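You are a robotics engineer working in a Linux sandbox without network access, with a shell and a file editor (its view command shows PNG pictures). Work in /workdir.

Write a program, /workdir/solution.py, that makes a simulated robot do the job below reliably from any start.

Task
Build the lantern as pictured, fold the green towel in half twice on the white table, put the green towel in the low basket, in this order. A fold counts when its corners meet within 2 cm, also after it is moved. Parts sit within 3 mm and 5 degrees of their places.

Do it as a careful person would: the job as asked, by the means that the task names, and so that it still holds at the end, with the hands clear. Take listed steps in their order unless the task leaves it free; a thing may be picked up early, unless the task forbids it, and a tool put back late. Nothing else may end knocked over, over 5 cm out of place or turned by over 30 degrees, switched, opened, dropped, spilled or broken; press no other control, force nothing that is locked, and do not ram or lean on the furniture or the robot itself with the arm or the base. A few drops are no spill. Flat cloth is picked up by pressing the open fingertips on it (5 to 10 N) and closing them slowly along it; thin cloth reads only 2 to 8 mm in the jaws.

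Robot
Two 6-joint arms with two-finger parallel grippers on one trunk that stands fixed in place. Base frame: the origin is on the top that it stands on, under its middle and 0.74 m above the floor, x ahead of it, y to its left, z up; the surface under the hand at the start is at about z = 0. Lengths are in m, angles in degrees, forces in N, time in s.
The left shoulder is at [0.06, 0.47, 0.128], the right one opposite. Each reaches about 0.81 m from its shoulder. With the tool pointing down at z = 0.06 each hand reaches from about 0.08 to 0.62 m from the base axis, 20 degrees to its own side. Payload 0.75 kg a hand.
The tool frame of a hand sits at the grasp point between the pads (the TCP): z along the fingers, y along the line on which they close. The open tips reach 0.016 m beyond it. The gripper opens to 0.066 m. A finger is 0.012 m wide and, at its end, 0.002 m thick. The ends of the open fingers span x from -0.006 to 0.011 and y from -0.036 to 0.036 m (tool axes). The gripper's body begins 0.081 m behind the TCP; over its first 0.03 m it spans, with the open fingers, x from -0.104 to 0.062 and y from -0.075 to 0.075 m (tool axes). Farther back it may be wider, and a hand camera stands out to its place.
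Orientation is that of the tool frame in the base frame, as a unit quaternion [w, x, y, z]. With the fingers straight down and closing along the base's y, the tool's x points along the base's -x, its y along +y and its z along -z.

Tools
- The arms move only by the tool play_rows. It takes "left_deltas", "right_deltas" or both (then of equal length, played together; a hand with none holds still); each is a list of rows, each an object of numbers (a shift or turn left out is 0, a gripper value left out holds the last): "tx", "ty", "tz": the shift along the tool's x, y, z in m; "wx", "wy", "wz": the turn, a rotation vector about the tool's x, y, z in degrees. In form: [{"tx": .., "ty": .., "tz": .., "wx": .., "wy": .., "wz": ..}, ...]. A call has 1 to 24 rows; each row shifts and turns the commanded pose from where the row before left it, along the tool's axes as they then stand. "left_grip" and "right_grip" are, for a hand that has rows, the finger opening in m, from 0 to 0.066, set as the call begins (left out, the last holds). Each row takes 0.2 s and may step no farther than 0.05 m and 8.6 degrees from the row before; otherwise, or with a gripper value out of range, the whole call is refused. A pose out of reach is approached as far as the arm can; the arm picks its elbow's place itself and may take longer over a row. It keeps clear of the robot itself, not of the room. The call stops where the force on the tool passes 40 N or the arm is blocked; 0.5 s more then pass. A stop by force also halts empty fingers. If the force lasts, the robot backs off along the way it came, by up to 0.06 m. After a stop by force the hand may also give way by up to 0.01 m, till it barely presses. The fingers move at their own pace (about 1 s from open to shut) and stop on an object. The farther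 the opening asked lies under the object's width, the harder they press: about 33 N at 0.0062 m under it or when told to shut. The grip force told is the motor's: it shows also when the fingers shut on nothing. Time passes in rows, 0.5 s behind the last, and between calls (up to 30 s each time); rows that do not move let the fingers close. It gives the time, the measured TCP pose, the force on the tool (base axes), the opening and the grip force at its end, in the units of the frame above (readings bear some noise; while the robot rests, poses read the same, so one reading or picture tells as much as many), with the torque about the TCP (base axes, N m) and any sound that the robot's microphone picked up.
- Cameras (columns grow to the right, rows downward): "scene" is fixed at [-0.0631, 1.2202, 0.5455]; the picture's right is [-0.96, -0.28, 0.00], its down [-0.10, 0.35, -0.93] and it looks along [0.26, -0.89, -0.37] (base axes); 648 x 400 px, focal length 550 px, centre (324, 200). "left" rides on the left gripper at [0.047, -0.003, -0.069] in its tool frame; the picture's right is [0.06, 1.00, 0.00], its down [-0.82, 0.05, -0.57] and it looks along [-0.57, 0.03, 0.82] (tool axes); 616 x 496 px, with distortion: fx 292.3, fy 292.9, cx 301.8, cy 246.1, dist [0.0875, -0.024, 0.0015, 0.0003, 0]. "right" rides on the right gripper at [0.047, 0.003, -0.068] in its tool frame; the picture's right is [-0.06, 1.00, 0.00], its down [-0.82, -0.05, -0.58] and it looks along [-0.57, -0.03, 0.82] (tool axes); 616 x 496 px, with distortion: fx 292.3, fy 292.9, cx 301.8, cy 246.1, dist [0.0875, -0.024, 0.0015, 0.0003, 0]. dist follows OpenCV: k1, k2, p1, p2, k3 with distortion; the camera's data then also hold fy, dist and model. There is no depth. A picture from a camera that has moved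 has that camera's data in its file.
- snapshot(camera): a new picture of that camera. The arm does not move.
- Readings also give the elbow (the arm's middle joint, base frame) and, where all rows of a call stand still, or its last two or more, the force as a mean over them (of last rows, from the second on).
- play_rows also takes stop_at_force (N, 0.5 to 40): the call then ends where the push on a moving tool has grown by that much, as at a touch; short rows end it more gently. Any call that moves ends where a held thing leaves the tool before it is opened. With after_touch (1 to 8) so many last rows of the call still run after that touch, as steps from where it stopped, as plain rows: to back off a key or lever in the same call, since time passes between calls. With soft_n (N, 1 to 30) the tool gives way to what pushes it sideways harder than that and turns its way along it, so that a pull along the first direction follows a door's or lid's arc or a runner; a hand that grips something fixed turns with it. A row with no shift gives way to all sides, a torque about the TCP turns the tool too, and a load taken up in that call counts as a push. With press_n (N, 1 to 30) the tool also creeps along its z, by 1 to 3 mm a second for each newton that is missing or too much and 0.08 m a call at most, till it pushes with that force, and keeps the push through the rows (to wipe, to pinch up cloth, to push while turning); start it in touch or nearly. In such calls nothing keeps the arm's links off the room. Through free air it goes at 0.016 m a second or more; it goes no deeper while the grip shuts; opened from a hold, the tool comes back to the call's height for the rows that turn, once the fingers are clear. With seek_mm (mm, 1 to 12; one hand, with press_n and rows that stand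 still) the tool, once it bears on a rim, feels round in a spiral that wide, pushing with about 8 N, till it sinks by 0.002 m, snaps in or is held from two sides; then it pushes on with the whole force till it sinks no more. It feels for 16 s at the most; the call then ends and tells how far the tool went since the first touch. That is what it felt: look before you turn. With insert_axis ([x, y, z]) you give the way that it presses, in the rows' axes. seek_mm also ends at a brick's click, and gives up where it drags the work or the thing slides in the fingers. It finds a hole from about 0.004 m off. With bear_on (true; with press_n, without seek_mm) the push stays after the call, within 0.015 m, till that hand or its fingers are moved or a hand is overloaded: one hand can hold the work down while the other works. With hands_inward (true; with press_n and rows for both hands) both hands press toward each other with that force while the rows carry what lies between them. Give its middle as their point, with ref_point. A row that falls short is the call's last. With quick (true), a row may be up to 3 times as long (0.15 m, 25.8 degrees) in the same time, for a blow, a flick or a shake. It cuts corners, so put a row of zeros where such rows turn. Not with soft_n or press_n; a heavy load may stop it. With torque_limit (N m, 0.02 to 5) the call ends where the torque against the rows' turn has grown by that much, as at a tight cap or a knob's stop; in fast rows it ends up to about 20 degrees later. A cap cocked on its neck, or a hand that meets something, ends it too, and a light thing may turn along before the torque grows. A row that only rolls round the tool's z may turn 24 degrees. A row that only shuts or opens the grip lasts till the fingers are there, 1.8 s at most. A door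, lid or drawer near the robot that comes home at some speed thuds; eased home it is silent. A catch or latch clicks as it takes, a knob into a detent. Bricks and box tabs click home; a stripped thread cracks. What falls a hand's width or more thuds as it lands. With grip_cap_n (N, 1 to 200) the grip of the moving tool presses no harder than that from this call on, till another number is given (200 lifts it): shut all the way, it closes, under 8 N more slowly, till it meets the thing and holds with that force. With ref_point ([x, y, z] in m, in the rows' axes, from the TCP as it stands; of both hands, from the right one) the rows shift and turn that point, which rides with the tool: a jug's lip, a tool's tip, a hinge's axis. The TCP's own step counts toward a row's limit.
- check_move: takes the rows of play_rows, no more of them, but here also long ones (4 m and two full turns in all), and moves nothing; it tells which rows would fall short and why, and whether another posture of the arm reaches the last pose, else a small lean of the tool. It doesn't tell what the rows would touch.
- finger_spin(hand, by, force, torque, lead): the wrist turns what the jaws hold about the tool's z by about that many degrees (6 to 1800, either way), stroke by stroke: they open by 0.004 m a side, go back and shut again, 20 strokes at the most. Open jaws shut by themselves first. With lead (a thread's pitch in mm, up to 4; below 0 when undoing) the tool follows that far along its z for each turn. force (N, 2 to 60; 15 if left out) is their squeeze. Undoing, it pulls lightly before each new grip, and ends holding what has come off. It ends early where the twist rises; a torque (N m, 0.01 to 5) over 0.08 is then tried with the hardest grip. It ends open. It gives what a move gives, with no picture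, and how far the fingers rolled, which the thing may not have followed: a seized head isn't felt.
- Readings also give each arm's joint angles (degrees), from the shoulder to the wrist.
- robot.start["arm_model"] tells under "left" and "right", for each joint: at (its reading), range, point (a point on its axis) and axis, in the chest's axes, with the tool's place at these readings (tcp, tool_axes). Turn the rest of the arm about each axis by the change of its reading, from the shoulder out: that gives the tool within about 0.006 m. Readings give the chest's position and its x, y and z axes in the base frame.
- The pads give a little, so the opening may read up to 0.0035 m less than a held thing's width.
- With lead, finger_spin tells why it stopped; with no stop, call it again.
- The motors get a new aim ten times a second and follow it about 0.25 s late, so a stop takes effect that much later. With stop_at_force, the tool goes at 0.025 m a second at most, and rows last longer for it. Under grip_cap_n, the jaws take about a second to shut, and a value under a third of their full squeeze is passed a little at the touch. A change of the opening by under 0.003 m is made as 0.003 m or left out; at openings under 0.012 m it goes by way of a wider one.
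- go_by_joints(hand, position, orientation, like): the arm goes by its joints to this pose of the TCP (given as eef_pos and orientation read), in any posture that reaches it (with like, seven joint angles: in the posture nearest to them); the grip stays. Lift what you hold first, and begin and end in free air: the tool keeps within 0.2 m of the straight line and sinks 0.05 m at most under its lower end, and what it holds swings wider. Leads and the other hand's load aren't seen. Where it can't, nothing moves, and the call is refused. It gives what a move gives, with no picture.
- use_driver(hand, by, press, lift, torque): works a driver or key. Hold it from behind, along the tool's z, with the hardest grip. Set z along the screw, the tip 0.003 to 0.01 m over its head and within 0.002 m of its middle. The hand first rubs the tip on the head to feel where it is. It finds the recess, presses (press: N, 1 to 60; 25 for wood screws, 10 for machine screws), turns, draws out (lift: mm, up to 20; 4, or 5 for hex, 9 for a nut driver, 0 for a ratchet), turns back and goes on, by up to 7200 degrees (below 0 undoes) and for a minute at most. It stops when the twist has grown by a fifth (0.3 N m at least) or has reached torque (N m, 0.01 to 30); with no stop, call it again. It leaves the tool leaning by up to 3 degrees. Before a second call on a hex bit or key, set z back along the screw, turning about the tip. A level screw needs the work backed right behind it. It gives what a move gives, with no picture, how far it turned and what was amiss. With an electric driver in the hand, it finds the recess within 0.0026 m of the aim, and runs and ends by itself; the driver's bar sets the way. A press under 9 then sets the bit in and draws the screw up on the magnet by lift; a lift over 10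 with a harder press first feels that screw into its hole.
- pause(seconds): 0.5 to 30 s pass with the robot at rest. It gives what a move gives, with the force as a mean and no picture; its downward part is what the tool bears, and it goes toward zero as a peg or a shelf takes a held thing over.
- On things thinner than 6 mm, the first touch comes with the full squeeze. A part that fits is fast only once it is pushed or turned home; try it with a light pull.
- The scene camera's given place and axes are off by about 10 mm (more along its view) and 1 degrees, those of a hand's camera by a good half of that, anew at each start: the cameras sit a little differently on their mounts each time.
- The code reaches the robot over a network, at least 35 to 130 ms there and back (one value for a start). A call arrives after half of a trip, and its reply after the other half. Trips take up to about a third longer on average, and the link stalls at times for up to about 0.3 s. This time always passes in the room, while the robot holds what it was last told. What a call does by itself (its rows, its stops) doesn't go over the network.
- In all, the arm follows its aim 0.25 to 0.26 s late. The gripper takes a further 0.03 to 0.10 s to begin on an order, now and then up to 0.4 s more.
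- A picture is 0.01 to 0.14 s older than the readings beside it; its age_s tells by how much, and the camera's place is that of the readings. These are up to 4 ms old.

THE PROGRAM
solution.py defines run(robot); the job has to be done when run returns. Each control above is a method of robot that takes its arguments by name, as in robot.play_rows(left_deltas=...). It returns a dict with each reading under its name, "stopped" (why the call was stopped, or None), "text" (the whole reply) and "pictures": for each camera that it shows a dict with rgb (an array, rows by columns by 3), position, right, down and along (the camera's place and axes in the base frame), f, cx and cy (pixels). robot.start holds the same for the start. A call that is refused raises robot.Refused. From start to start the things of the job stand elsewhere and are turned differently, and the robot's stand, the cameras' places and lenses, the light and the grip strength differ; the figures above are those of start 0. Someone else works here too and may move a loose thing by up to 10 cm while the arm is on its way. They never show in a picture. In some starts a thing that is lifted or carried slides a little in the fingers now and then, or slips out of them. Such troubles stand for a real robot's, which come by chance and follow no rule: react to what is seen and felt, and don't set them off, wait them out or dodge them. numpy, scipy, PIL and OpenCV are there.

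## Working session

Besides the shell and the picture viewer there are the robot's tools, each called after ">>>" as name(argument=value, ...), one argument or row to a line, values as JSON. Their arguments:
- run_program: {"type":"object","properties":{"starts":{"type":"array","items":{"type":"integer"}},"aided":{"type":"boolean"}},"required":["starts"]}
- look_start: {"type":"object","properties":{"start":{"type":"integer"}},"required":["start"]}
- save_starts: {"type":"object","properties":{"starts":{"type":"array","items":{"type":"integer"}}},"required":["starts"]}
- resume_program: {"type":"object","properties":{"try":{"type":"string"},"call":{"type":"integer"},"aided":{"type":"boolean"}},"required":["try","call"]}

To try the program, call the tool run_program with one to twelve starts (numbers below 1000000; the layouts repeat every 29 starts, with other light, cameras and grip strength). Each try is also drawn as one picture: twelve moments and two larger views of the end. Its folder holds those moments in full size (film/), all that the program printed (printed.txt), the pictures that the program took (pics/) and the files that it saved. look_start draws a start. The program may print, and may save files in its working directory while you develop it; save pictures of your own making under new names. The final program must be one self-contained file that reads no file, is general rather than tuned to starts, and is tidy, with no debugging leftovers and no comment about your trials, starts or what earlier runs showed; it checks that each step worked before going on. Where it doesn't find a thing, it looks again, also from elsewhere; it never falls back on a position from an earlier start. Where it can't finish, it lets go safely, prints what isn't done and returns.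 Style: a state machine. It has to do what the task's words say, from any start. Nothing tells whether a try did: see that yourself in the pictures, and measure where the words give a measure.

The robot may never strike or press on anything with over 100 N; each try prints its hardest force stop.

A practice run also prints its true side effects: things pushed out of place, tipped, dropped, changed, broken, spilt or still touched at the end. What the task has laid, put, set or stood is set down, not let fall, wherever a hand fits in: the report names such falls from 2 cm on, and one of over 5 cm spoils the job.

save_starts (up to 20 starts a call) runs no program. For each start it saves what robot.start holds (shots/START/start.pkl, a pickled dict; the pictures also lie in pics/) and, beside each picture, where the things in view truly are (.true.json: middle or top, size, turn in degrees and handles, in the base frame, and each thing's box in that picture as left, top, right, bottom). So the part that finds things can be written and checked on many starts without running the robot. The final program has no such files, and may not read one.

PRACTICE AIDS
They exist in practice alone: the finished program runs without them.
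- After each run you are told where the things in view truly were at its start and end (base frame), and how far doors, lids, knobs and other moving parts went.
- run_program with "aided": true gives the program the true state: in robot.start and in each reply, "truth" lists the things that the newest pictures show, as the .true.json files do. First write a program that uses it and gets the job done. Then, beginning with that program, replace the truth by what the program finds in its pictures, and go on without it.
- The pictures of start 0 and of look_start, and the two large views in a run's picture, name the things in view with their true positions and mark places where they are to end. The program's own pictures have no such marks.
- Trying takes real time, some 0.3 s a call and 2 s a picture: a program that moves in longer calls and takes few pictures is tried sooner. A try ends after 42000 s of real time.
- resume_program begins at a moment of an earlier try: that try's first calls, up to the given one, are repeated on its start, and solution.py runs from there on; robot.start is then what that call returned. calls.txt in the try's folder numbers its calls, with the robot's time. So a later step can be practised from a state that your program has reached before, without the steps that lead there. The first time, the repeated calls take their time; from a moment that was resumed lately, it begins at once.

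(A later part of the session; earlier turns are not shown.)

```bash
cd /workdir && cat src/70_towel.py
```

```text
# ---------------------------------------------------------------- handling the towel

LOOKOUTS = [(0.35, 0.1, 0.0), (0.35, -0.2, 0.0), (0.35, -0.45, 0.0), (0.35, 0.35, 0.0)]
INSET = 0.018                              # how far from its tip the fingers take a corner
CORNER_OPENING = 0.058
# How far the hands aim beyond their goals and beside them. The inner layers of the second fold come out longer
# than the outer ones; the first fold is laid aside by half of that, so that both pairs of corners share it.
FIRST_AIM, SECOND_AIM = {"left": (0.02, 0.0065), "right": (0.029, 0.01)}, {"left": (0.021, -0.004)}
# The way of the lower fingertip in under the folded towel: how far inward, and how far beside the final hold.
SLICE, SLICE_LEAN = [(-0.012, 0.105), (0.008, 0.055), (0.022, 0.022), (0.03, -0.008), (0.036, 0.006)], 42
# The way of the fingertips as they lay it in the basket: along it, share of the way across, height, lean, rows.
LAY = [(0.06, 0.25, 0.33, 12, 6), (0.14, 0.25, 0.235, 12, 7), (0.1, 0.3, 0.195, 12, 4), (0.02, 0.5, 0.115, 12, 6),
       (-0.05, 0.6, 0.055, 30, 5), (-0.085, 0.6, 0.038, 30, 4)]
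EMPTY = 0.001                              # fingers that shut farther than this hold no cloth
HOLDING = {1: 0.003, 2: 0.004, 4: 0.0085}  # and farther than this, not all of so many layers


def within_reach(arm, tips, R):
    """The hand with its fingertips at a point, leaning away from the shoulder as far as that takes."""
    for lean in range(0, 61):
        pose = tips_at(tips, turned(direction(arm.bearing(tips) - 90) * lean) @ R)
        joints = arm.joints_for(pose)
        if joints is not None and joints[2] > 36:
            return pose
    raise Trouble(f"the {arm.side} hand cannot reach {tips.round(3)}")


def at_ease(arm, *poses):
    """Whether the arm reaches these poses with some way left in every joint."""
    joints = [arm.joints_for(pose, margin=4) for pose in poses]
    return all(q is not None and q[2] > 36 for q in joints)


def track(arm, stops):
    """Rows that take the fingertips through these (point, axes, number of rows)."""
    last, path = Pose(arm.target.outward(TIPS), arm.target.R), []
    for point, R, count in stops:
        goal = Pose(point, within_reach(arm, point, R).R)
        between = [last.toward(goal, (i + 1) / count) for i in range(count)]
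        path += [arm.needs(within_reach(arm, pose.p, pose.R)) for pose in between]
        last = goal
    return path


def rise_angle(layers, opening):
    """The lean at which one fingertip stands on the table and the other on so many layers."""
    return np.degrees(np.arcsin(layers * 0.0035 / opening))


def narrowest(layers):
    """The opening below which the hand leans no farther as it scoops so many layers."""
    return 0.006 + 0.004 * layers


def edge_at(rim, across):
    """How far inward the towel begins at a place beside a corner."""
    inward = rim[(np.abs(rim[:, 1] - across) < 0.008) & (np.abs(rim[:, 0]) < 0.02), 0]
    return inward.mean() - 0.001 if len(inward) else 0.0


class Pinch:
    """A hand's hold on an edge of the towel: the outer finger stands on the table beside it, the inner one on the cloth."""

    def __init__(self, arm, inward, facing, aside, opening):
        self.arm, self.inward, self.opening = arm, inward, opening
        self.along, self.across = direction(inward), direction(inward + 90)
        self.facing = facing               # where the camera looks, from the inward heading
        self.aside = aside                 # how far the hold is from the corner, along `across`
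        self.depth = opening - 0.005       # how far from the edge the inner finger stands
        self.nod = 0.0

    def axes(self, lean, nod=0.0):
        """The hand with its fingertips leaning inward, and by `nod` the way that the camera looks."""
        return turned(-self.across * lean) @ hand_axes(self.inward + self.facing, nod)

    def fingertip(self, pose, opening):
        """The tip of the inner finger."""
        return pose.outward(TIPS) + pose.R[:, 1] * np.sign(pose.R[:, 1] @ self.along) * opening / 2


class Hands:
    """What the two hands can do with cloth: look at it, slide it, take it, carry it and let it go."""

    def __init__(self, rig, lantern):
        self.rig, self.left, self.right = rig, rig.left, rig.right
        self.lantern, self.basket = lantern, None
        self.paths, self.summit = {}, 0    # the carry under way, and the row from which it goes on rather than back

    def other(self, arm):
        return self.right if arm is self.left else self.left

    def nearer_arm(self, point):
        return self.left if point[1] > 0 else self.right

    def room(self, arm, pose, opening=OPEN):
        """How far the hand in this pose stays from the other hand, the lantern, the trunk, the basket and the table's back."""
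        points, others = pose.outward(hand_hull(opening)), self.other(arm).target.outward(hand_hull(0.0))
        posts = np.array([(*self.lantern[:2], FOOT.radius, SEAT[CROWN] + CROWN.height), (0, 0, 0.05, 0.5)])
        return min(np.linalg.norm(points[:, None] - others, axis=2).min() - 0.025, clearance(points, posts),
                   self.basket.clearance(points) - 0.004, (0.545 + 0.3 * points[:, 2] - points[:, 0]).min())

    def reach(self, arm, pose, opening=OPEN):
        """Goes to a pose over the lantern and the basket, or just over the towel if it is near."""
        arm.travel(pose, 0.07 if length((arm.target.p - pose.p)[:2]) < 0.08 else 0.15, opening)

    def park(self, arm):
        bearing = -35 if arm is self.left else 35
        pose = Pose(at_height(arm.shoulder + direction(bearing) * 0.2, 0.22), hand_axes(bearing))
        if length(arm.target.p - pose.p) > 0.02:
            arm.travel(pose, 0.15, OPEN)

    def camera_over(self, arm, spot, yaw, height, lean=0):
        """The hand with its camera at this height and the spot in the part of the picture that the fingers leave free."""
        for lean in range(lean, 50, 2):
            R = hand_axes(yaw, lean)
            eye = at_height(spot, height) - direction(yaw) * height * np.tan(np.radians(lean + 14))
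            pose = Pose(eye - R @ arm.mount.p, R)
            if arm.reaches(pose) and arm.needs(pose)[2] > 34:
                return pose
        raise Trouble(f"the {arm.side} hand cannot look at {spot.round(3)}")

    def look_at(self, spot):
        arm = self.nearer_arm(spot)
        self.park(self.other(arm))
        arm.travel(self.camera_over(arm, spot, arm.bearing(spot), 0.32), 0.15, OPEN)
        return arm.look()

    def inspect(self, arm, corner, slack=0.035):
        """Looks closely at a corner of the towel; gives that of the uppermost layer and that of the outline."""
        ways = []
        for aside in (0, -20, 20, -40, 40, -60, 60):
            for lean in (14, 6):
                try:
                    pose = self.camera_over(arm, corner.tip, corner.inward + aside, 0.165, lean)
                except Trouble:
                    continue
                ways += [pose] if self.room(arm, pose) > 0.015 else []
        self.reach(arm, ways[0] if ways else self.camera_over(arm, corner.tip, arm.bearing(corner.tip), 0.2))
        view = arm.look()
        lowest = Corner(at_height(corner.tip, level(1)), corner.inward)
        return find_corner(view, corner, slack), find_corner(view, lowest, slack, uppermost=False)

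    def settle(self, arm, point, R, opening=None):
        """Brings the fingertips to rest at a point in free air, from above."""
        for attempt in range(5):
            arm.play(arm.ease_down(tips_at(point, R), 0.005), opening)
            if length(arm.tips - point) < 0.0012:
                break

    def touch(self, arm, point, R, opening=None):
        """Lowers the fingertips till they bear on something near this point; gives their height."""
        self.settle(arm, point + UP * 0.013, R, opening)
        for height in point[2] + np.arange(0.003, -0.016, -0.0015):
            arm.move(tips_at(at_height(point, height), R), step=0.003, free=False)
            if arm.tips[2] > height + 0.002:
                return arm.tips[2]
        raise Trouble("the fingers find nothing to rest on")

    def slide(self, grip, goal, turn, layers):
        """Slides and turns the towel by pressing the open fingertips on it."""
        def poses(yaw, lean, z):
            return [tips_at(at_height(grip + (goal - grip) * share, z), hand_axes(yaw + turn * share, lean)) for share in np.linspace(0, 1, 7)]

        ways = [(lean + abs(wrapped(yaw + turn / 2 - arm.bearing(grip))) / 10, arm, yaw, lean)
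                for arm in (self.left, self.right) for yaw in heading(goal - grip) + np.array([0, 180]) for lean in range(0, 46, 3)
                if at_ease(arm, *poses(yaw, lean, 0.0), *poses(yaw, lean, 0.06))]
        if not ways:
            raise Trouble("the towel is out of reach")
        _, arm, yaw, lean = min(ways, key=lambda way: way[0])
        self.park(self.other(arm))
        self.reach(arm, poses(yaw, lean, 0.06)[0])
        height = self.touch(arm, at_height(grip, layers * LAYER), hand_axes(yaw, lean)) - 0.0035
        arm.move(*poses(yaw, lean, height), step=0.008, free=False)
        note("slid", arm.side, lean, grip / MM, (goal - grip) / MM, turn, (arm.tips - goal) / MM, arm.force)
        arm.move(arm.target.shifted(UP * 0.05), step=0.01)

    def way_to(self, arm, corner):
        """The hand's axes for a corner: the fingers close across it, and lean only along it."""
        ways = []
        for half_turn in (0, 180):
            for skew in range(-15, 16, 5):
                for lean in range(-21, 46, 3):
                    poses = [tips_at(corner.inset(INSET) + UP * z, hand_axes(corner.inward + half_turn + skew, lean)) for z in (0, 0.05)]
                    if at_ease(arm, *poses):
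                        room = min(0.02, *(self.room(arm, pose, CORNER_OPENING) for pose in poses))
                        awkward = abs(lean) * (2 if lean < 0 else 1) + 1.5 * abs(skew) + half_turn / 10 + abs(arm.needs(poses[0])[5]) / 10
                        ways += [(awkward - 2 * room / MM, poses[0].R, room, half_turn, skew, lean)] if room > 0 else []
        if not ways:
            raise Trouble("a corner of the towel is out of reach")
        note("way", arm.side, *min(ways, key=lambda way: way[0])[2:])
        return min(ways, key=lambda way: way[0])[1]

    def take(self, arm, corner, below=0):
        """Takes a corner from above: one that lies within the towel, or one with so many layers right under it."""
        for attempt in range(2):
            R = self.way_to(arm, corner)
            self.reach(arm, tips_at(corner.inset(INSET) + UP * 0.05, R))
            guess, corner = corner, find_corner(arm.look(), corner, 0.04)
            if corner is None:
                raise Trouble("a corner of the towel is not where it was")
            if length(corner.tip - guess.tip) < 0.025 and abs(wrapped(corner.inward - guess.inward)) < 15:
                break
        place, beside = corner.inset(INSET), at_height(corner.inset(-0.025), 0)
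        under = self.touch(arm, beside if below else at_height(place, LAYER), R, CORNER_OPENING) + below * LAYER
        self.settle(arm, at_height(place, under + 0.02), R)
        for height in under + np.array([0.0045, 0.0032, 0.002]):       # the fingers shut just clear of the cloth below
            path = arm.line(tips_at(at_height(place, height + 0.0005), R), step=0.002)
            arm.play([None] * 3 * (arm.opening < 0.02) + path, CORNER_OPENING, free=False)
            if arm.tips[2] > height + 0.0005:
                arm.move(arm.target.shifted(UP * (height - arm.tips[2])), step=0.0015, free=False)
            at = arm.tips - at_height(place, under)
            arm.hold_still(5, grip=0)
            note("take", arm.side, "touch", under / MM, "shut", at / MM, "lean", 180 - Pose(R=R).tilt(), "w", arm.opening / MM)
            if arm.opening > EMPTY:
                return corner
        raise Trouble("the fingers have missed the towel")

    def sight_edge(self, pinch, corner, layers, stations):
        """Looks closely at the edge beside a corner, with a nod that suits these (inward, across, lean) of the fingertips.
        Gives a frame at the corner, with x inward, and the towel's rim in it."""
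        arm, height, lean = pinch.arm, level((layers + 1) // 2), rise_angle(layers, pinch.opening)
        frame = Pose(at_height(corner.tip, 0), about_z(pinch.inward))
        for attempt in range(2):
            lookout = frame.outward(np.array([0.01, np.clip(pinch.aside, -0.02, 0.02), 0.08]))
            places = [(lookout, lean)] + [(frame.outward(np.array([x, y, 0])), tilt) for x, y, tilt in stations]
            nods = [nod for nod in range(-30, 31, 3) if at_ease(arm, *(tips_at(at, pinch.axes(tilt, nod)) for at, tilt in places))]
            if not nods:
                raise Trouble("an edge of the towel is out of reach")
            pinch.nod = min(nods, key=abs)
            self.reach(arm, tips_at(lookout, pinch.axes(lean, pinch.nod)))
            view = arm.look()
            guess, corner = corner, find_corner(view, Corner(at_height(corner.tip, height), corner.inward), 0.035, uppermost=False)
            if corner is None:
                raise Trouble("a corner of the towel is not where it was")
            frame = Pose(at_height(corner.tip, 0), frame.R)
            if length((corner.tip - guess.tip)[:2]) < 0.025:
                break
        return frame, frame.inward(np.pad(Spread([view], height).rim, ((0, 0), (0, 1))))

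    def straddle(self, pinch, corner, layers):
        """Sets the open fingers astride the edge beside a corner and presses them down."""
        arm, leans = pinch.arm, [rise_angle(layers, opening) for opening in (pinch.opening, narrowest(layers))]
        frame, rim = self.sight_edge(pinch, corner, layers, [(0.01, pinch.aside, leans[0]), (pinch.depth, pinch.aside, leans[1])])
        edge, R = frame.outward(np.array([edge_at(rim, pinch.aside), pinch.aside, 0])), pinch.axes(leans[0], pinch.nod)
        middle = edge + pinch.along * (pinch.depth - pinch.opening / 2)
        touch = self.touch(arm, middle + UP * layers * 0.002, R, pinch.opening)
        give = 0.007 * length((middle - arm.shoulder)[:2])             # the arm is the softer the farther it reaches
        arm.move(tips_at(at_height(middle, touch - give), R), step=0.002, free=False)
        pinch.depth, pinch.aside = (arm.tips - edge) @ pinch.along + pinch.opening / 2, frame.inward(arm.tips)[1]
        note("pinch", arm.side, "off", frame.inward(edge)[0] / MM, "touch", touch / MM, "a", pinch.depth / MM, "side", pinch.aside / MM, arm.force)

    def shut_on(self, paths, opening):
        """Sets the grip and plays the paths; loose cloth between the fingers comes and goes, so that is no slip."""
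        try:
            self.rig.play({arm: path + [None] * (1 if opening else 3) for arm, path in paths.items()}, dict.fromkeys(paths, opening), free=False)
        except Slip:
< truncated lines 259-272 >
...nch, corner):
        """Draws the lower fingertip along the edge and in under all four layers; then the upper one comes down on them."""
        arm = pinch.arm
        frame, rim = self.sight_edge(pinch, corner, 4, [(x + 0.02, pinch.aside - y, SLICE_LEAN) for x, y in SLICE])
        R = pinch.axes(SLICE_LEAN, pinch.nod)
        places = [frame.outward(np.array([x + edge_at(rim, pinch.aside - y), pinch.aside - y, 0])) for x, y in SLICE]

        def lower_tip_at(place, opening=pinch.opening):
            return tips_at(place + pinch.fingertip(Pose(R=R), opening) - R @ TIPS, R)

        start = lower_tip_at(places[0])
        if self.basket.clearance(start.outward(hand_hull(pinch.opening))) < 0.005:
            raise Trouble("the basket is in the hand's way")
        arm.play(arm.line(start.shifted(UP * 0.025)), pinch.opening)
        table = UP * (self.touch(arm, start.outward(TIPS), R) - start.outward(TIPS)[2] - 0.001)
        note("pinch", arm.side, "edge", np.array([edge_at(rim, pinch.aside - y) for x, y in SLICE]) / MM, "nod", pinch.nod, "touch", table[2] / MM + 1)
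        arm.move(*(lower_tip_at(place + table) for place in places), step=0.005, free=False)
        for opening in (0.035, 0.02, 0):
            for attempt in range(3):
                if self.shut_on({arm: arm.line(lower_tip_at(places[-1] + table, opening or 0.012), step=0.005)}, opening):
                    break

    def carry(self, stops, summit, free=False):
        """Moves the hands together through their stops; after so many of these there is no way back."""
        self.paths = {arm: [arm.aim] + track(arm, stops[arm]) for arm in stops}
        self.summit = sum(stop[2] for stop in next(iter(stops.values()))[:summit])
        note("room", *[min(self.room(a, a.true_pose(q), 0.005) for q in p[len(p) // 2:]) / MM for a, p in self.paths.items()])
        self.rig.play({arm: path[1:] for arm, path in self.paths.items()}, {}, free=free)
        note("carried", *[(arm.tips - stops[arm][-1][0]) / MM for arm in stops], *[arm.opening / MM for arm in stops])
        self.paths = {}

    def release(self, *arms, opening=0.04, away=UP * 0.05):
        self.rig.play({arm: [None] * 4 for arm in arms}, {arm: opening for arm in arms}, free=False)
        self.rig.play({arm: track(arm, [(arm.target.outward(TIPS) + away, arm.target.R, 5)]) for arm in arms}, {})

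    def let_go(self):
        """Ends a carry that was cut short, at its nearer end, and opens the hands there."""
        paths, self.paths = self.paths, {}
        if any(EMPTY < arm.opening < 0.03 for arm in paths):
            row = int(np.mean([np.abs(np.array(path) - arm.joints).sum(1).argmin() for arm, path in paths.items()]))
            self.rig.play({arm: path[row:] if row > self.summit else path[row:0:-1] for arm, path in paths.items()}, {}, free=False)
        for arm in (self.left, self.right):
            if EMPTY < arm.opening < 0.03 and arm.tips[2] > 0.1:
                arm.play(track(arm, [(at_height(arm.tips, 0.09), arm.target.R, 12)]), free=False)
            if arm.opening < 0.03 or arm.tips[2] < 0.03:
                self.release(arm, opening=max(0.04, arm.opening), away=-arm.target.R[:, 2] * 0.06)


class Towel:
    """The towel's part of the job. The first fold goes from far to near, the second from left to right."""

    def __init__(self, rig, lantern):
        self.hands, self.left, self.right = Hands(rig, lantern), rig.left, rig.right
        self.rig = rig
        self.spread = None                 # the towel as last seen
        self.size = None                   # of the open towel
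        self.folds = 0
        self.goals = {}                    # the corners on which each hand has laid its own
        self.tops = {}                     # and its own, as they were seen to lie there
        self.pinch = None                  # the hold by which the folded towel is carried

    def find_basket(self):
        hands, views = self.hands, []
        for spot in sorted(np.array(LOOKOUTS), key=lambda spot: spot[1]):
            views.append(hands.look_at(spot))
            basket = find_basket(views, spot, 3)
            if basket:
                views += [hands.look_at(basket.middle + direction(basket.turn) * end) for end in (-0.12, 0.06)]
                basket = find_basket(views, basket.middle, 4, basket.turn + np.arange(-9, 9.1, 1))
            if basket:
                hands.basket = basket
                return
        raise Trouble("the basket is not in sight")

    def look_over(self):
        """Looks till the towel's whole outline has been seen, and tells from its size how often it is folded."""
        views, spots = [], ([self.spread.middle] if self.spread else []) + list(np.array(LOOKOUTS))
        while spots and len(views) < 10:
            views.append(self.hands.look_at(spots.pop(0)))
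            spread = Spread(views, level(min(self.folds + 1, 2)))
            if spread.area > 0.01 and len(spread.unseen) < 8:
                self.spread = spread.measure()
                self.size = self.size or spread.depth * spread.width
                self.folds = int(np.clip(round(np.log2(self.size / (spread.depth * spread.width))), 0, 2))
                note("spread", self.folds, spread.area * 1e4, spread.middle[:2] / MM, spread.turn, *[c.tip[:2] / MM for c in spread.corners])
                return spread
            if spread.area > 0.01:
                crowd = (np.linalg.norm(spread.unseen[:, None] - spread.unseen, axis=2) < 0.1).sum(1)
                spots.insert(0, at_height(spread.unseen[crowd.argmax()], 0))
        raise Trouble("the towel is not wholly in sight")

    def flaps(self):
        """The corners that lie turned over on the open towel, each with the place where it belongs."""
        flaps = [(self.spread.flap(corner), corner.tip) for corner in self.spread.corners]
        return [(flap, place) for flap, place in flaps if flap]

    def turn_back(self, corners, below=0):
        """Each hand takes a corner and lays it out flat at its place."""
        stops = {}
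        for arm, (corner, place) in corners.items():
            start = self.hands.take(arm, corner, below).tip
            way, half, R = unit(at_height(place - start, 0)), length(place - start) / 2, arm.target.R
            stops[arm] = [(at_height(start + way * (half - 0.015), max(half - 0.025, 0.035)), R, 6 + 3 * below),
                          (at_height(place - way * min(0.065, 0.8 * half), 0.035), turned(np.cross(UP, way) * 15) @ R, 7 + 3 * below)]
        self.hands.carry(stops, 1)
        self.hands.release(*stops)

    def open_flap(self):
        corner, place = self.flaps()[-1]
        arm = self.left if place[1] > self.spread.middle[1] else self.right
        self.hands.park(self.hands.other(arm))
        self.turn_back({arm: (corner, place)})

    def open_fold(self):
        spread = self.spread
        back = direction(spread.turn) * 2 * spread.depth if self.folds == 1 else direction(spread.turn + 90) * 2 * spread.width
        self.turn_back({arm: (top, top.tip + back + unit(back) * 0.04) for arm, top in self.tops.items()}, self.folds)

    def place(self):
        """Where the towel's middle should lie for the next step: in reach, and clear of the basket and the lantern."""
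        basket, half = self.hands.basket, self.spread.width / 2
        rim = basket.frame.outward(np.array([[-1, 1, 0], [1, 1, 0]]) * [basket.LENGTH / 2, basket.WIDTH / 2, 0])[:, 1].max()
        right_end = max(min(-0.16, self.hands.lantern[1] - 0.11 - 2 * half), rim + 0.155)
        return np.array([(0.325, 0.275, 0.275)[self.folds], right_end + half, 0.0])

    def out_of_place(self):
        off = (self.place() - self.spread.middle)[:2]
        return off[1] > 0.015 + 0.003 * self.folds or (np.abs(off) > ((0.015, 0.015), (0.045, 0.025), (0.07, 0.05))[self.folds]).any() or abs(self.spread.turn) > (8, 12, 25)[self.folds]

    def slide(self):
        place, middle, turn = self.place(), self.spread.middle, -self.spread.turn
        way = place - middle
        if length(way) < 0.03 and abs(turn) > 5:                   # it is turned by drawing one end aside
            way = direction(self.spread.turn + 90) * np.sign(way[1])
        grip = middle if self.folds == 2 else self.spread.leading_spot(way, 0.038)
        self.hands.slide(grip, place + about_z(turn) @ (grip - middle), turn, 2 ** self.folds)
        self.spread.middle = place

    def fold(self, pinches, corners, goals, span, aim, lean):
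        """Pinches an edge beside its corners, lifts it upright, sights the goals again and lays it down on them."""
        hands, layers = self.hands, 2 ** self.folds
        for pinch, corner in zip(pinches, corners):
            hands.straddle(pinch, corner, layers)
        arms, rows = [pinch.arm for pinch in pinches], int(span / 0.035)
        if layers == 1:
            self.rig.play({arm: [None] * 5 for arm in arms}, dict.fromkeys(arms, 0), free=False)
            goals = [Corner(goal.tip - pinch.along * pinch.opening / 3, goal.inward) for pinch, goal in zip(pinches, goals)]
            for pinch in pinches:          # a thicker bunch in the jaws leaves less of the edge beyond them
                pinch.depth -= np.clip(pinch.arm.opening - 0.004, 0, 0.004)
        else:
            hands.scoop(pinches[0], layers)
        note("shut", *[arm.opening / MM for arm in arms]); tr(self, '')
        if any(arm.opening < HOLDING[layers] for arm in arms):
            raise Trouble("the fingers have missed the towel")
        self.goals = dict(zip(arms, goals))

        def stop(pinch, height, lean, rows, back=0.0, nod=0.0):
            """The fingertips with so much of the cloth hanging from them, the rest lying where it belongs."""
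            height = min(height, span / 2 - pinch.depth)
            place = (at_height(self.goals[pinch.arm].tip, height + 0.002 + 0.006 * layers) + pinch.across * (pinch.aside + aim[pinch.arm.side][1])
                     + pinch.along * (aim[pinch.arm.side][0] - pinch.depth - height - back))
            return place, pinch.axes(lean, nod), rows

        hands.carry({pinch.arm: [(at_height(pinch.arm.tips, 0.025) + pinch.along * 0.015, pinch.arm.target.R, 3),
                                 stop(pinch, span, 12, rows, 0.01, -12 * self.folds)] for pinch in pinches}, 2, free=True)
        for pinch in pinches:
            expected = self.goals[pinch.arm]
            goal = self.goals[pinch.arm] = find_corner(pinch.arm.look(), expected, 0.04, uppermost=False) or expected
            note("goal", pinch.arm.side, (goal.tip - expected.tip)[:2] / MM)
        hands.carry({pinch.arm: [stop(pinch, span, 10, 2), stop(pinch, 0.05, -0.6 * lean, rows),
                                 stop(pinch, 0.015 + 0.005 * layers, -lean, 5)] for pinch in pinches}, 0)
        hands.release(*arms, opening=0.03, away=pinches[0].along * 0.04 + UP * 0.035)

    def fold_once(self):
        near_right, far_right, far_left, near_left = self.spread.corners
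        inward = self.spread.turn + 180
        pinches = [Pinch(self.right, inward, -90, -0.018, 0.045), Pinch(self.left, inward, 90, 0.018, 0.045)]
        self.fold(pinches, (far_right, far_left), (near_right, near_left), self.spread.depth, FIRST_AIM, 35)

    def fold_twice(self):
        near_right, _, _, near_left = self.spread.corners
        self.hands.park(self.right)
        self.fold([Pinch(self.left, self.spread.turn - 90, 90, 0.05, 0.055)], [near_left], [near_right], self.spread.width, SECOND_AIM, 10)

    def misfit(self):
        """How far the uppermost corners lie from those below; one that doesn't show is taken to lie where it was sighted."""
        near_right, _, _, near_left = self.spread.corners
        corners = {self.right: near_right, self.left: near_left} if self.folds == 1 else {self.left: near_right}
        self.hands.park(self.right)
        gaps, self.tops = [], {}
        for arm, corner in corners.items():
            top, outline = self.hands.inspect(arm, Corner(at_height(corner.tip, level(2 * self.folds)), corner.inward))
            if top is None or outline is None:
                raise Trouble("a corner of the fold is not to be seen")
            self.tops[arm] = top
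            gaps += [length((top.tip - lower.tip)[:2]) for lower in (outline, self.goals.get(arm, outline))]
            note("misfit", arm.side, (top.tip - outline.tip)[:2] / MM, (top.tip - self.goals.get(arm, outline).tip)[:2] / MM)
        self.goals = {}
        return max(gaps)

    def pick_up(self):
        """Takes all four layers by their open end, beside the corners, and lifts them till they hang free."""
        hands, arm = self.hands, self.right
        hands.park(self.left)
        self.pinch = pinch = Pinch(arm, self.spread.turn + 90, -90, -0.032, 0.055)
        hands.slice_under(pinch, self.spread.corners[0])
        note("shut", arm.opening / MM); tr(self, '')
        if arm.opening < HOLDING[4]:
            raise Trouble("the fingers have not caught all layers")
        hands.carry({arm: [(at_height(arm.tips, z) + pinch.along * inward, pinch.axes(lean, pinch.nod), rows)
                           for inward, z, lean, rows in ((0.025, 0.075, 30, 5), (0.075, 0.22, 12, 8), (0.075, 0.33, 12, 4))]}, 3, free=True)

    def lay_in(self):
        """Sights the basket again, lets the towel's lower end down at its far end and draws the rest toward the near end."""
        hands, arm = self.hands, self.right
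        centred = self.spread.depth / 2 + self.pinch.aside

        def over_basket(x, y, z, lean, rows):
            return hands.basket.frame.outward(np.array([x, y, z])), Pinch(arm, hands.basket.turn, -90, 0, 0).axes(lean), rows

        views = []
        for x, y, rows in ((0.0, 0.13, 16), (0.08, 0.06, 4), (-0.08, 0.06, 5)):
            hands.carry({arm: [over_basket(x, y, 0.33, 12, rows)]}, 0, free=True)
            views.append(arm.look())
            seen = find_basket(views, hands.basket.middle, 4, hands.basket.turn + np.arange(-30, 31, 1.5))
            if seen:
                hands.basket = seen if length(seen.middle - hands.basket.middle) > 0.015 else hands.basket
                break
        for most in range(30, 0, -3):
            stops = [over_basket(x, centred * share, z, min(lean, most), rows) for x, share, z, lean, rows in LAY]
            if at_ease(arm, *(tips_at(point, R) for point, R, _ in stops[-2:])):
                break
        note("lean", most)
        hands.carry({arm: stops}, 0); tr(self, '')
        hands.release(arm, away=-arm.target.R[:, 2] * 0.07)

    def lies_in_basket(self):
        basket = self.hands.basket
        spread = Spread([self.hands.look_at(basket.middle + direction(basket.turn) * end) for end in (-0.1, 0.04)], 0.025)
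        beyond = np.abs(basket.frame.inward(np.pad(spread.rim, ((0, 0), (0, 1))))[:, :2]) - [basket.LENGTH / 2, basket.WIDTH / 2]
        note("inside", spread.area * 1e4, beyond.max(0) / MM)
        return spread.area > 0.02 and beyond.max() < 0.008
```

```bash
cd /workdir && sed -n 255,275p src/70_towel.py; cat src/90_job.py; cat dev/hooks.py dev/note.py
```

```text
        """Sets the grip and plays the paths; loose cloth between the fingers comes and goes, so that is no slip."""
        try:
            self.rig.play({arm: path + [None] * (1 if opening else 3) for arm, path in paths.items()}, dict.fromkeys(paths, opening), free=False)
        except Slip:
            return False
        return True

    def scoop(self, pinch, layers):
        """Shuts the fingers in stages. The inner one pins the layers, the outer one scoops along the table."""
        arm, pin = pinch.arm, pinch.fingertip(pinch.arm.target, pinch.opening)
        for opening in [*np.linspace(pinch.opening, narrowest(layers), 4)[1:], 0]:
            pose = Pose(R=pinch.axes(rise_angle(layers, max(opening, narrowest(layers))), pinch.nod))
            pose = pose.shifted(pin - pinch.fingertip(pose, opening or 0.003 * layers))
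            for attempt in range(3):
                if self.shut_on({arm: arm.line(pose, step=0.007)}, opening):
                    break

    def slice_under(self, pinch, corner):
        """Draws the lower fingertip along the edge and in under all four layers; then the upper one comes down on them."""
        arm = pinch.arm
        frame, rim = self.sight_edge(pinch, corner, 4, [(x + 0.02, pinch.aside - y, SLICE_LEAN) for x, y in SLICE])


# ---------------------------------------------------------------- the job

class Job:
    """The state machine. Each state does one step and names the next; trouble leads to its fallback state."""

    FALLBACK = {"survey": "survey", "place_foot": "put_back", "pick_part": "put_back", "stand_part_up": "put_back",
                "fit_part": "put_back", "check_part": "put_back", "put_back": "put_back", "find_basket": "find_basket"}
    PATIENCE = 10                          # setbacks allowed for one part or one fold
    TOLERANCE = {1: 0.017, 2: 0.045}         # how far apart the corners of each fold may seem to lie

    def __init__(self, robot):
        self.rig = Rig(robot)
        self.lantern, self.towel = Lantern(self.rig), None
        self.state, self.setbacks, self.attempts = "survey", 0, 0
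        self.parts = list(PARTS)           # still to be put in place
        self.carried = False               # whether the part in turn has been over the lantern
        self.good_folds, self.in_basket = 0, False

    def step(self):
        try:
            self.state = getattr(self, self.state)()
        except (Trouble, self.rig.robot.Refused) as trouble:
            print(f"{self.state}: {trouble}")
            note("TROUBLE", trouble)
            self.setbacks += 4 if self.state == "survey" else 1
            if self.state == "finish":
                self.state = None
            else:
                self.state = self.FALLBACK.get(self.state, "let_go") if self.setbacks <= self.PATIENCE else "finish"

    def park(self, arm, bearing, reach=0.24):
        arm.travel(Pose(at_height(arm.shoulder + direction(bearing) * reach, 0.24), hand_axes(bearing)), 0.2, OPEN)

    def survey(self):
        self.park(self.rig.right, 40)
        self.lantern.survey()
        self.park(self.rig.left, 0)
        self.lantern.calibrate_other_arm(self.rig.right)
        self.park(self.rig.right, 40)
        return "place_foot"

    def next_part(self):
        self.parts.pop(0)
        self.setbacks, self.carried = 0, False
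        return "pick_part" if self.parts else "find_basket"

    def place_foot(self):
        site = self.lantern.site()
        if length((site - self.lantern.places[FOOT])[:2]) > 0.01:
            self.lantern.pick(FOOT)
            self.lantern.set_down(FOOT, site)
            if not self.lantern.find_foot(self.rig.left.look(), 0.006):
                raise Trouble("the foot does not stand where it was set down")
        return self.next_part()

    def pick_part(self):
        self.lantern.pick(self.parts[0])
        return "stand_part_up" if is_lying(Pose(R=self.lantern.tilt)) else "fit_part"

    def stand_part_up(self):
        self.lantern.set_down(self.parts[0], self.lantern.stood_at)
        return "pick_part"

    def fit_part(self):
        self.carried = True
        self.lantern.fit(self.parts[0])
        return "check_part"

    def check_part(self):
        self.carried = False
        if not self.lantern.is_seated(self.parts[0]):
            raise Trouble(f"the {self.parts[0].name} does not sit in its place")
        self.lantern.accept(self.parts[0])
        return self.next_part()

    def put_back(self):
        fallen = self.lantern.part_lost or self.carried and not self.lantern.is_holding()
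        self.lantern.put_back(self.parts[0])
        self.carried, self.lantern.part_lost = fallen, False
        if self.lantern.foot_lost:
            self.lantern.look_for(FOOT)
        if self.parts[0] is FOOT:
            return "place_foot"
        return "check_part" if fallen else "pick_part"

    def find_basket(self):
        self.towel = self.towel or Towel(self.rig, self.lantern.places[FOOT])
        self.towel.find_basket()
        return "look_at_towel"

    def look_at_towel(self):
        towel = self.towel
        towel.look_over()
        self.good_folds = min(self.good_folds, towel.folds)
        if towel.folds > self.good_folds:
            return "check_fold"
        if towel.folds == 0 and towel.flaps():
            return "open_flap"
        return "slide_towel" if towel.out_of_place() else ("fold_once", "fold_twice", "pick_up_towel")[towel.folds]

    def attempt(self, action):
        """Does something to the towel, unless that has been tried too often."""
        self.attempts += 1
        if self.attempts > self.PATIENCE:
            self.setbacks = self.PATIENCE
            raise Trouble("the towel does not do as it should")
        action()

    def open_flap(self):
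        self.attempt(self.towel.open_flap)
        return "look_at_towel"

    def slide_towel(self):
        self.attempt(self.towel.slide)
        return "look_at_towel"

    def fold_once(self):
        self.attempt(self.towel.fold_once)
        return "look_at_towel"

    def fold_twice(self):
        self.attempt(self.towel.fold_twice)
        return "look_at_towel"

    def check_fold(self):
        if self.towel.misfit() > self.TOLERANCE[self.towel.folds]:
            print("check_fold: the corners do not meet")
            return "open_fold"
        self.good_folds, self.setbacks, self.attempts = self.towel.folds, 0, 0
        return "slide_towel" if self.towel.out_of_place() else ("fold_twice", "pick_up_towel")[self.good_folds - 1]

    def open_fold(self):
        self.attempt(self.towel.open_fold)
        return "look_at_towel"

    def pick_up_towel(self):
        self.attempt(self.towel.pick_up)
        return "lay_in_basket"

    def lay_in_basket(self):
        self.towel.lay_in()
        return "check_basket"

    def check_basket(self):
        self.in_basket = self.towel.lies_in_basket()
        if not self.in_basket:
            print("check_basket: the towel does not lie within the basket")
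        return "finish"

    def let_go(self):
        self.towel.hands.let_go()
        return "find_basket" if self.good_folds == 2 else "look_at_towel"

    def finish(self):
        """Frees both hands, takes them out of the way and tells what is left undone."""
        undone = [f"the lantern's {shape.name} is not in its place" for shape in self.parts]
        undone += ["the towel is not folded twice"] * (self.good_folds < 2) + ["the towel is not in the basket"] * (not self.in_basket)
        print("Not done: " + "; ".join(undone) if undone else "Done.")
        if self.towel:
            self.towel.hands.let_go()
        elif self.lantern.held is not None:
            self.lantern.put_back(self.parts[0])
        self.park(self.rig.left, -20)
        self.park(self.rig.right, 20)


def run(robot):
    job = Job(robot)
    while job.state:
        job.step()

import io
class Counted:
    def __init__(s,r,n): s.r=r; s.n=n; s.start=r.start; s.Refused=r.Refused
    def __getattr__(s,k):
        f=getattr(s.r,k)
        def g(**kw):
            s.n+=1; out=f(**kw)
            if out.get('stopped'): note('STOPPED',s.n,out['stopped'])
            return out
        return g
class Pick(pickle.Pickler):
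    def persistent_id(s,o):
        if isinstance(o,Counted): return ('robot',)
        if isinstance(o,Shape): return ('shape',o.name)
        if isinstance(o,View): return ('none',)
        if isinstance(o,type) and globals().get(o.__name__) is o: return ('class',o.__name__)
class Unpick(pickle.Unpickler):
    def persistent_load(s,p):
        return {'robot':lambda:s.robot,'shape':lambda:globals()[p[1].upper()],'none':lambda:None,'class':lambda:globals()[p[1]]}[p[0]]()
LAST=[]; BAIL=2; MEND=False; RESUME=None; UNTIL=None; PATCH=lambda job:None
def tr(job,tag):
    if not job.rig.robot.start.get('truth'): return
    r=job.rig.robot.r.snapshot(camera='scene'); job.rig.robot.n+=1
    t=[x for x in r.get('truth') or [] if x['name']=='green towel']
    if not t: return
    t=t[0]; c=np.array(t['own_corners']); LAST[:]=[c]; f=lambda c:' '.join('%d,%d,%d'%tuple(np.round(p*1e3)) for p in c)
    note('TRUTH',f(c),'| rel',' '.join('%d,%d'%tuple(np.round((p-c[2])[:2]*1e3)) for p in c[[0,1,3]]),'| out',f(np.array(t['corners'])),'top %d open %.2f'%(t['top_z']*1e3,t['lies_open']))
def tints(job,run):
    import glob
    fs=sorted(glob.glob('/workdir/runs/%s*/v0*.pkl'%run))[:30]; ds=[pickle.load(open(f,'rb')) for f in fs]
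    for a in (job.rig.left,job.rig.right):
        vs=[View(d['pic'],a) for d in [d for d in ds if d['side']==a.side][:10]]; a.tint=np.median([v.white/v.white[1] for v in vs],axis=0)
def run(robot):
    if RESUME:
        import glob
        u=Unpick(open(glob.glob('/workdir/runs/%s*/ck%03d.pkl'%RESUME)[0],'rb')); u.robot=robot=Counted(robot,RESUME[1]); job=u.load()
    else:
        robot=Counted(robot,0); job=Job(robot)
    job.attempts=getattr(job,'attempts',0); job.good_folds=getattr(job,'good_folds',job.towel.folds if job.towel else 0); job.in_basket=False; PATCH(job); t0=time.time()
    while job.state and job.state!=UNTIL:
        Pick(open('ck%03d.pkl'%robot.n,'wb')).dump(job); note('==',job.state,'call',robot.n,'real',int(time.time()-t0))
        st=job.state; job.step()
        if job.towel and (job.setbacks>=BAIL or job.state=='open_fold' and not MEND) or job.setbacks>=BAIL+3: break
        if st in ('open_flap','slide_towel','fold_once','fold_twice','pick_up_towel','lay_in_basket','let_go','open_fold') : tr(job,st)
    Pick(open('ck%03d.pkl'%robot.n,'wb')).dump(job); note('== end',job.state,'call',robot.n,'real',int(time.time()-t0))
def resume_from(table):
    global RESUME
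    RESUME=table[START]
R76={130:('076_start130',351),131:('076_start131',298),132:('076_start132',313),133:('076_start133',326),134:('076_start134',380),136:('076_start136',431),137:('076_start137',323)}
Lantern.tilt=np.eye(3); Lantern.part_lost=False; Lantern.stood_at=None

import time, pickle, os
np.set_printoptions(precision=1,suppress=True,linewidth=200)
START=int(os.getcwd().split('start')[-1]) if 'start' in os.getcwd() else -1
LOG=[]
def note(*a):
    print(*['[%.2f %.2f]'%(x.match,x.extent) if isinstance(x,Sighting) else '%.1f'%x if isinstance(x,float) else x for x in a],file=open('notes.txt','a'))
_look=Arm.look
def look(self):
    r=self.rig.robot.snapshot(camera=self.side); p=r['pictures'][self.side]
    LOG.append(dict(side=self.side,pic=p,joints=self.joints,opening=self.opening,errors=self.errors.copy(),mount=(self.mount.p,self.mount.R),truth=r.get('truth')))
    pickle.dump(LOG[-1],open('v%03d.pkl'%(len(LOG)-1),'wb')); note('#',len(LOG)-1)
    return View(p,self)
Arm.look=look
```

```bash
cd /workdir && cat src/60_cloth.py; ls -d /workdir/*/ | head -30; cat dev/pp.sh dev/st.py dev/v.py
```

```text
# ---------------------------------------------------------------- finding the towel and the basket

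LAYER = 0.005                              # what each layer of the towel adds to its height


def level(layers):
    """Height of the uppermost of so many layers."""
    return layers * LAYER - 0.002


def cloth_from_above(view, chart, z):
    """On a chart: how much each place looks like the towel, its brightness, and where the view shows it."""
    light, valid = view.from_above(chart, z)
    light = light * view.white / view.white[1] / view.arm.tint + 0.002
    green = np.log(light[..., 1] / light[..., 0]) + 0.5 * np.log(light[..., 1] / light[..., 2])
    return np.float32(np.clip((green - 0.15) / 0.25, 0, 1)), np.float32(np.log(light[..., 1] + 0.01)), np.float32(valid)


def slid(image, cells):
    """The image as it is so many cells farther on."""
    return cv2.warpAffine(image, np.float32([[1, 0, -cells[1]], [0, 1, -cells[0]]]), image.shape[::-1])


def line_mean(image, along, start, end):
    """The mean of an image along a line from each of its cells."""
    half = int(max(abs(start), abs(end))) + 1
    kernel = np.zeros((2 * half + 1, 2 * half + 1), np.float32)
    np.add.at(kernel, tuple(np.int32(np.round(half + np.outer(along[:2], np.linspace(start, end, 200))))), 1 / 200)
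    return cv2.filter2D(image, -1, kernel, borderType=cv2.BORDER_CONSTANT)


class Corner:
    """A corner of the cloth, with the heading from its tip into the cloth."""

    def __init__(self, tip, inward, score=0.0):
        self.tip, self.inward, self.score = np.array(tip, float), inward, score

    def inset(self, depth):
        return self.tip + direction(self.inward) * depth


def find_corner(view, guess, slack, uppermost=True, side_length=0.06):
    """The corner near a guess: that of the uppermost layer, whose edges cast thin shadows, or that of the outline."""
    step = MM if slack < 0.05 else 2 * MM
    chart = Chart(guess.tip - slack - side_length - 0.02, guess.tip + slack + side_length + 0.02, step)
    green, bright, valid = cloth_from_above(view, chart, guess.tip[2])
    scores, headings = [], []
    for side in (1, -1):
        angles, rays = guess.inward + side * 45 + np.arange(-24, 25, 3), []
        for angle in angles:
            along, out = direction(angle), direction(angle + side * 90) * MM / step
            greens, brights = (line_mean(image, along, -0.004 / step, 0.004 / step) for image in (green, bright))
            inside, outside = slid(greens, -2.5 * out), slid(greens, 2.5 * out)
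            edge = inside - outside
            if uppermost:
                shadow = slid(brights, 2 * out)
                depth = np.minimum(slid(brights, -2 * out), slid(brights, 11 * out) + 0.02) - shadow
                edge = 0.6 * edge + inside * outside * depth / (np.abs(depth) + 0.08)
            shown = np.float32(slid(valid, -6 * out) + slid(valid, 11 * out) > 1.99)
            total, count = (line_mean(np.float32(image), along, 0.003 / step, side_length / step) for image in (edge * shown, shown))
            rays.append(total / (count + 0.15) * 1.15 - 0.003 * abs(angle - angles.mean()))
        scores.append(np.max(rays, axis=0))
        headings.append(angles[np.argmax(rays, axis=0)])
    away = np.linalg.norm(chart.points(guess.tip[2]) - guess.tip, axis=2) / slack
    merit = np.where((away < 1) & (valid > 0), scores[0] + scores[1] + 0.5 * np.minimum(*scores) - 0.15 * away, -1)
    cell = np.unravel_index(merit.argmax(), merit.shape)
    score = min(scores[0][cell], scores[1][cell])
    note("corner", chart.place(cell) / MM, headings[0][cell], headings[1][cell], "%.2f %.2f" % (scores[0][cell], scores[1][cell]))
    if merit[cell] < 0 or score < 0.38:
        return None
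    return Corner(at_height(chart.place(cell), guess.tip[2]), (headings[0][cell] + headings[1][cell]) / 2, score)


class Spread:
    """The towel's outline in some views, and the four-sided figure that it fills or would fill if it lay open."""

    def __init__(self, views, z):
        self.chart = chart = Chart((0.0, -0.62), (0.72, 0.62), 0.002)
        seen, green = np.zeros((2, *chart.shape))
        for view in views:
            cloth, _, valid = cloth_from_above(view, chart, z)
            weight = valid * (view.camera.p[2] / np.sum((chart.points() - view.camera.p) ** 2, axis=2)) ** 2
            seen, green = seen + weight, green + weight * cloth
        mask = cv2.morphologyEx(np.uint8(green > 0.5 * seen), cv2.MORPH_OPEN, disc(2))
        count, labels, stats, _ = cv2.connectedComponentsWithStats(mask)
        areas = np.r_[0, stats[1:, cv2.CC_STAT_AREA]] * chart.step ** 2
        self.mask, self.area, self.z = np.uint8(labels == areas.argmax()), areas.max(), z
        cells = max(cv2.findContours(self.mask, cv2.RETR_EXTERNAL, cv2.CHAIN_APPROX_NONE)[0], key=len)[:, 0, ::-1]
        self.rim = chart.place(cells)
        self.unseen = self.rim[cv2.erode(np.uint8(seen > 0), disc(3))[tuple(cells.T)] == 0]

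    def measure(self):
        """Finds the corners, the middle, the heading of the sides that run away from the robot, and the size."""
        self.corners = self.four_sides(self.z)
        for corner in self.corners:
            outermost = self.rim[(self.rim @ direction(corner.inward)[:2]).argmin()]
            if self.flap(corner) is None and length(outermost - corner.tip[:2]) < 0.035:
                corner.tip = at_height(outermost, self.z) - direction(corner.inward) * 0.003
        a, b, c, d = (at_height(corner.tip, 0) for corner in self.corners)
        self.middle, self.turn = (a + b + c + d) / 4, heading(b + c - a - d + np.cross(c + d - a - b, UP))
        self.depth, self.width = length(b + c - a - d) / 2, length(c + d - a - b) / 2
        return self

    def leading_spot(self, way, margin):
        """The place on the towel that lies foremost when it slides this way, a margin inside its rim."""
        inside = cv2.distanceTransform(self.mask, cv2.DIST_L2, 5) * self.chart.step
        spots = self.middle + unit(way) * np.arange(0, 0.3, 0.005)[:, None]
        return spots[np.flatnonzero(np.r_[True, self.chart.lookup(inside, spots)[1:] >= margin]).max()]

    def four_sides(self, z):
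        """The corners in turn: near right, far right, far left, near left."""
        tangents = np.roll(self.rim, -6, 0) - np.roll(self.rim, 6, 0)
        facing = np.degrees(np.arctan2(tangents[:, 1], tangents[:, 0])) - 90
        turn = max(range(-44, 46), key=lambda t: np.exp(-(((facing - t + 45) % 90 - 45) / 8) ** 2).sum() * (1 - abs(t) / 200))
        sides = []
        for nominal in turn + np.array([180, 270, 0, 90]):
            lines = []
            for angle in nominal + np.arange(-18, 19):
                normal = direction(angle)[:2]
                offsets = self.rim[np.abs(wrapped(facing - angle)) < 25] @ normal
                support = (np.abs(offsets - offsets[:, None]) < 0.003).sum(1)
                lines += [(support.max(), angle, offsets[support == support.max()].mean())] if len(offsets) else []
            if not lines:
                raise Trouble("the towel's outline has no four sides")
            sides.append(max(lines)[1:])
        return [Corner(at_height(np.linalg.solve([direction(a)[:2], direction(b)[:2]], [s, t]), z), a + wrapped(b - a) / 2 + 180)
                for (a, s), (b, t) in zip(sides, sides[1:] + sides[:1])]

    def flap(self, corner):
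        """Where a corner should lie that has been turned over onto the towel; None if it lies out flat."""
        nearest = self.rim[np.linalg.norm(self.rim - corner.tip[:2], axis=1).argmin()]
        if length(nearest - corner.tip[:2]) < 0.025:
            return None
        crease = self.rim[np.linalg.norm(self.rim - nearest, axis=1) < 0.7 * length(nearest - corner.tip[:2])]
        normal = at_height(np.linalg.svd(crease - crease.mean(0), full_matrices=False)[2][1], 0)
        depth = (at_height(crease.mean(0), 0) - corner.tip) @ normal
        tip = corner.tip + normal * 2 * depth
        return Corner(at_height(tip, level(2)), 2 * heading(normal) + 180 - corner.inward)


class Basket:
    """The low wire basket: the middle of its floor and the heading of its long sides."""

    LENGTH, WIDTH, HEIGHT = 0.368, 0.188, 0.068    # of its rim
    FLOOR = 0.005

    def __init__(self, middle, turn):
        self.frame, self.middle, self.turn = Pose(middle, about_z(turn)), middle, turn

    def clearance(self, points):
        beyond = np.abs(self.frame.inward(points)) - [self.LENGTH / 2, self.WIDTH / 2, self.HEIGHT]
        return np.where(beyond.max(1) > 0, np.linalg.norm(np.maximum(beyond, 0), axis=1), beyond.max(1)).min()


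def find_basket(views, near, sides_needed, turns=np.arange(-90, 90, 1.5)):
    """The basket near a place, by the dark wire of its rim; None unless so many of its sides show."""
    chart = Chart(near - 0.42, near + 0.42, 0.003)
    wire, seen = np.zeros((2, *chart.shape), np.float32)
    for view in views:
        light, valid = view.from_above(chart, Basket.HEIGHT)
        bright = np.log(light[..., 1] + 0.02)
        valid = cv2.erode(np.uint8(valid & ~(cv2.morphologyEx(np.uint8(is_green(light)), cv2.MORPH_OPEN, disc(3)) > 0)), disc(2))
        wire += valid * np.clip(cv2.morphologyEx(bright, cv2.MORPH_BLACKHAT, disc(3)), 0, 1.2) * np.clip(1.5 - 5 * light[..., 1], 0, 1)
        seen += valid
    shown = np.float32(seen > 0)
    wire = blurred(wire / np.maximum(seen, 1), 0.6)
    best = (0.0, None, None)
    for turn in turns:
        sides = []
        for angle, long, apart in ((turn, Basket.LENGTH, Basket.WIDTH), (turn + 90, Basket.WIDTH, Basket.LENGTH)):
            half, out = (long / 2 - 0.015) / chart.step, direction(angle + 90) / chart.step
            total, count = (line_mean(image, direction(angle), -half, half) for image in (wire, shown))
            line = total / (count + 0.1)
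            sides += [slid(line, out * way * apart / 2) - 0.5 * slid(line, out * way * (apart / 2 + 0.009)) for way in (1, -1)]
        merit = np.mean(sides, axis=0) + np.sort(sides, axis=0)[-sides_needed]
        if merit.max() > best[0]:
            cell = np.unravel_index(merit.argmax(), merit.shape)
            best = (merit.max(), Basket(at_height(chart.place(cell), 0), turn), sorted(side[cell] for side in sides))
    note("basket", best[1] and best[1].middle / MM, best[1] and best[1].turn, np.array(best[2] or [0]) * 100)
    return best[1] if best[1] and best[2][-sides_needed] > 0.3 else None
/workdir/bak_src_13/
/workdir/dev/
/workdir/out/
/workdir/pics/
/workdir/runs/
/workdir/shots/
/workdir/src/
/workdir/start0/
#!/bin/bash
# pinch details of fold 2 and the carry
for d in "$@"; do for r in /workdir/runs/$d*; do echo ${r##*/}; awk '/== fold_twice/{f=1} f&&/^(pinch|shut|TRUTH|#|goal|misfit|TROUBLE)/{print} /== check_basket/{f=0}' $r/notes.txt | cut -d'|' -f1 | tr '\n' ';' | sed 's/  */ /g; s/TRUTH/\n    /g; s/pinch [a-z]*//g; s/touch [0-9.]* //g'; echo; done; done
import sys,glob,re
import numpy as np
# one line per step: corner misfits (c1,c2,c3 against c0), and the grips
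for d in sorted(glob.glob('/workdir/runs/%s*'%sys.argv[1])):
    st=''; call=''; out=[]; ws=[]; last=None
    def flush():
        global ws,last
        if last is None: return
        c,top=last; f=lambda v:'%d,%d'%tuple(v[:2])
        if st in('fold_once','mend_half'): t='1-0 %s 2-3 %s'%(f(c[1]-c[0]),f(c[2]-c[3]))
        elif st in('open_flap','slide_towel','let_go'): t=None
        else: t=' '.join(f(c[i]-c[0]) for i in (1,2,3))+' MAX %d'%max(np.linalg.norm((a-b)[:2]) for a in c for b in c)
        out.append('\n   %s@%s %s | %s top %s'%(st,call,' '.join(ws),t,top) if t else ' %s(%s)'%(st[:4],' '.join(ws+[top]))); ws=[]; last=None
    for l in open(d+'/notes.txt'):
        l=re.sub(' +',' ',l).replace('[ ','[').replace(' ]',']'); w=l.split()
        if l.startswith('=='): flush(); st=w[1]; call=w[-3]
        elif l.startswith('VAR'): out.append(l.strip())
        elif l.startswith('take'): ws.append(w[1][0]+w[-1])
        elif l.startswith('shut'): ws.append('w'+'/'.join(w[1:]))
        elif l.startswith('pinch'): ws.append('F%.0f'%float(w[-1].strip(']')))
        elif l.startswith('goal'): ws.append('g'+','.join(w[2:]).replace('.','').strip('[]'))
        elif l.startswith('TROUBLE'):
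            if any(k in st for k in ('flap','towel','fold','half','quart','basket')): ws.append('!'+l[8:40].strip()+'!')
            else: out.append('!')
        elif l.startswith('misfit'): out.append('  seen '+' '.join('%d,%d'%tuple(round(float(x)) for x in g.split()) for g in re.findall(r'\[(.*?)\]',l)))
        elif l.startswith('TRUTH'): last=np.array([list(map(int,p.split(','))) for p in w[1:5]]),l.split('top ')[1].split()[0]
    flush(); print(d.split('_')[-1],''.join(out),'END',st)
import sys; sys.path.insert(0,'/workdir/dev')
from lib import *
def loadv(run,i,rig=None):
    run=glob.glob(f'/workdir/runs/{run}*')[0]; d=pickle.load(open(f'{run}/v{i:03d}.pkl','rb'))
    rig=rig or Rig(FakeRobot(int(run.split('start')[1]))); a=getattr(rig,d['side'])
    a.errors=d['errors']; a.mount=Pose(*d['mount']); a.joints=d['joints']; a.opening=d['opening']
    v=View(d['pic'],a); v.truth=d.get('truth'); return v
def whole(v,label='',k=0.75):
    im=cv2.resize(cv2.rotate(rgb8(v),cv2.ROTATE_180),None,fx=k,fy=k,interpolation=cv2.INTER_AREA); cv2.putText(im,str(label),(4,16),0,0.55,(0,255,255),1); return im
if __name__=='__main__':
    tiles([whole(loadv(sys.argv[1],int(i)),i,float(sys.argv[3])) for i in sys.argv[4:]],int(sys.argv[2]))
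```

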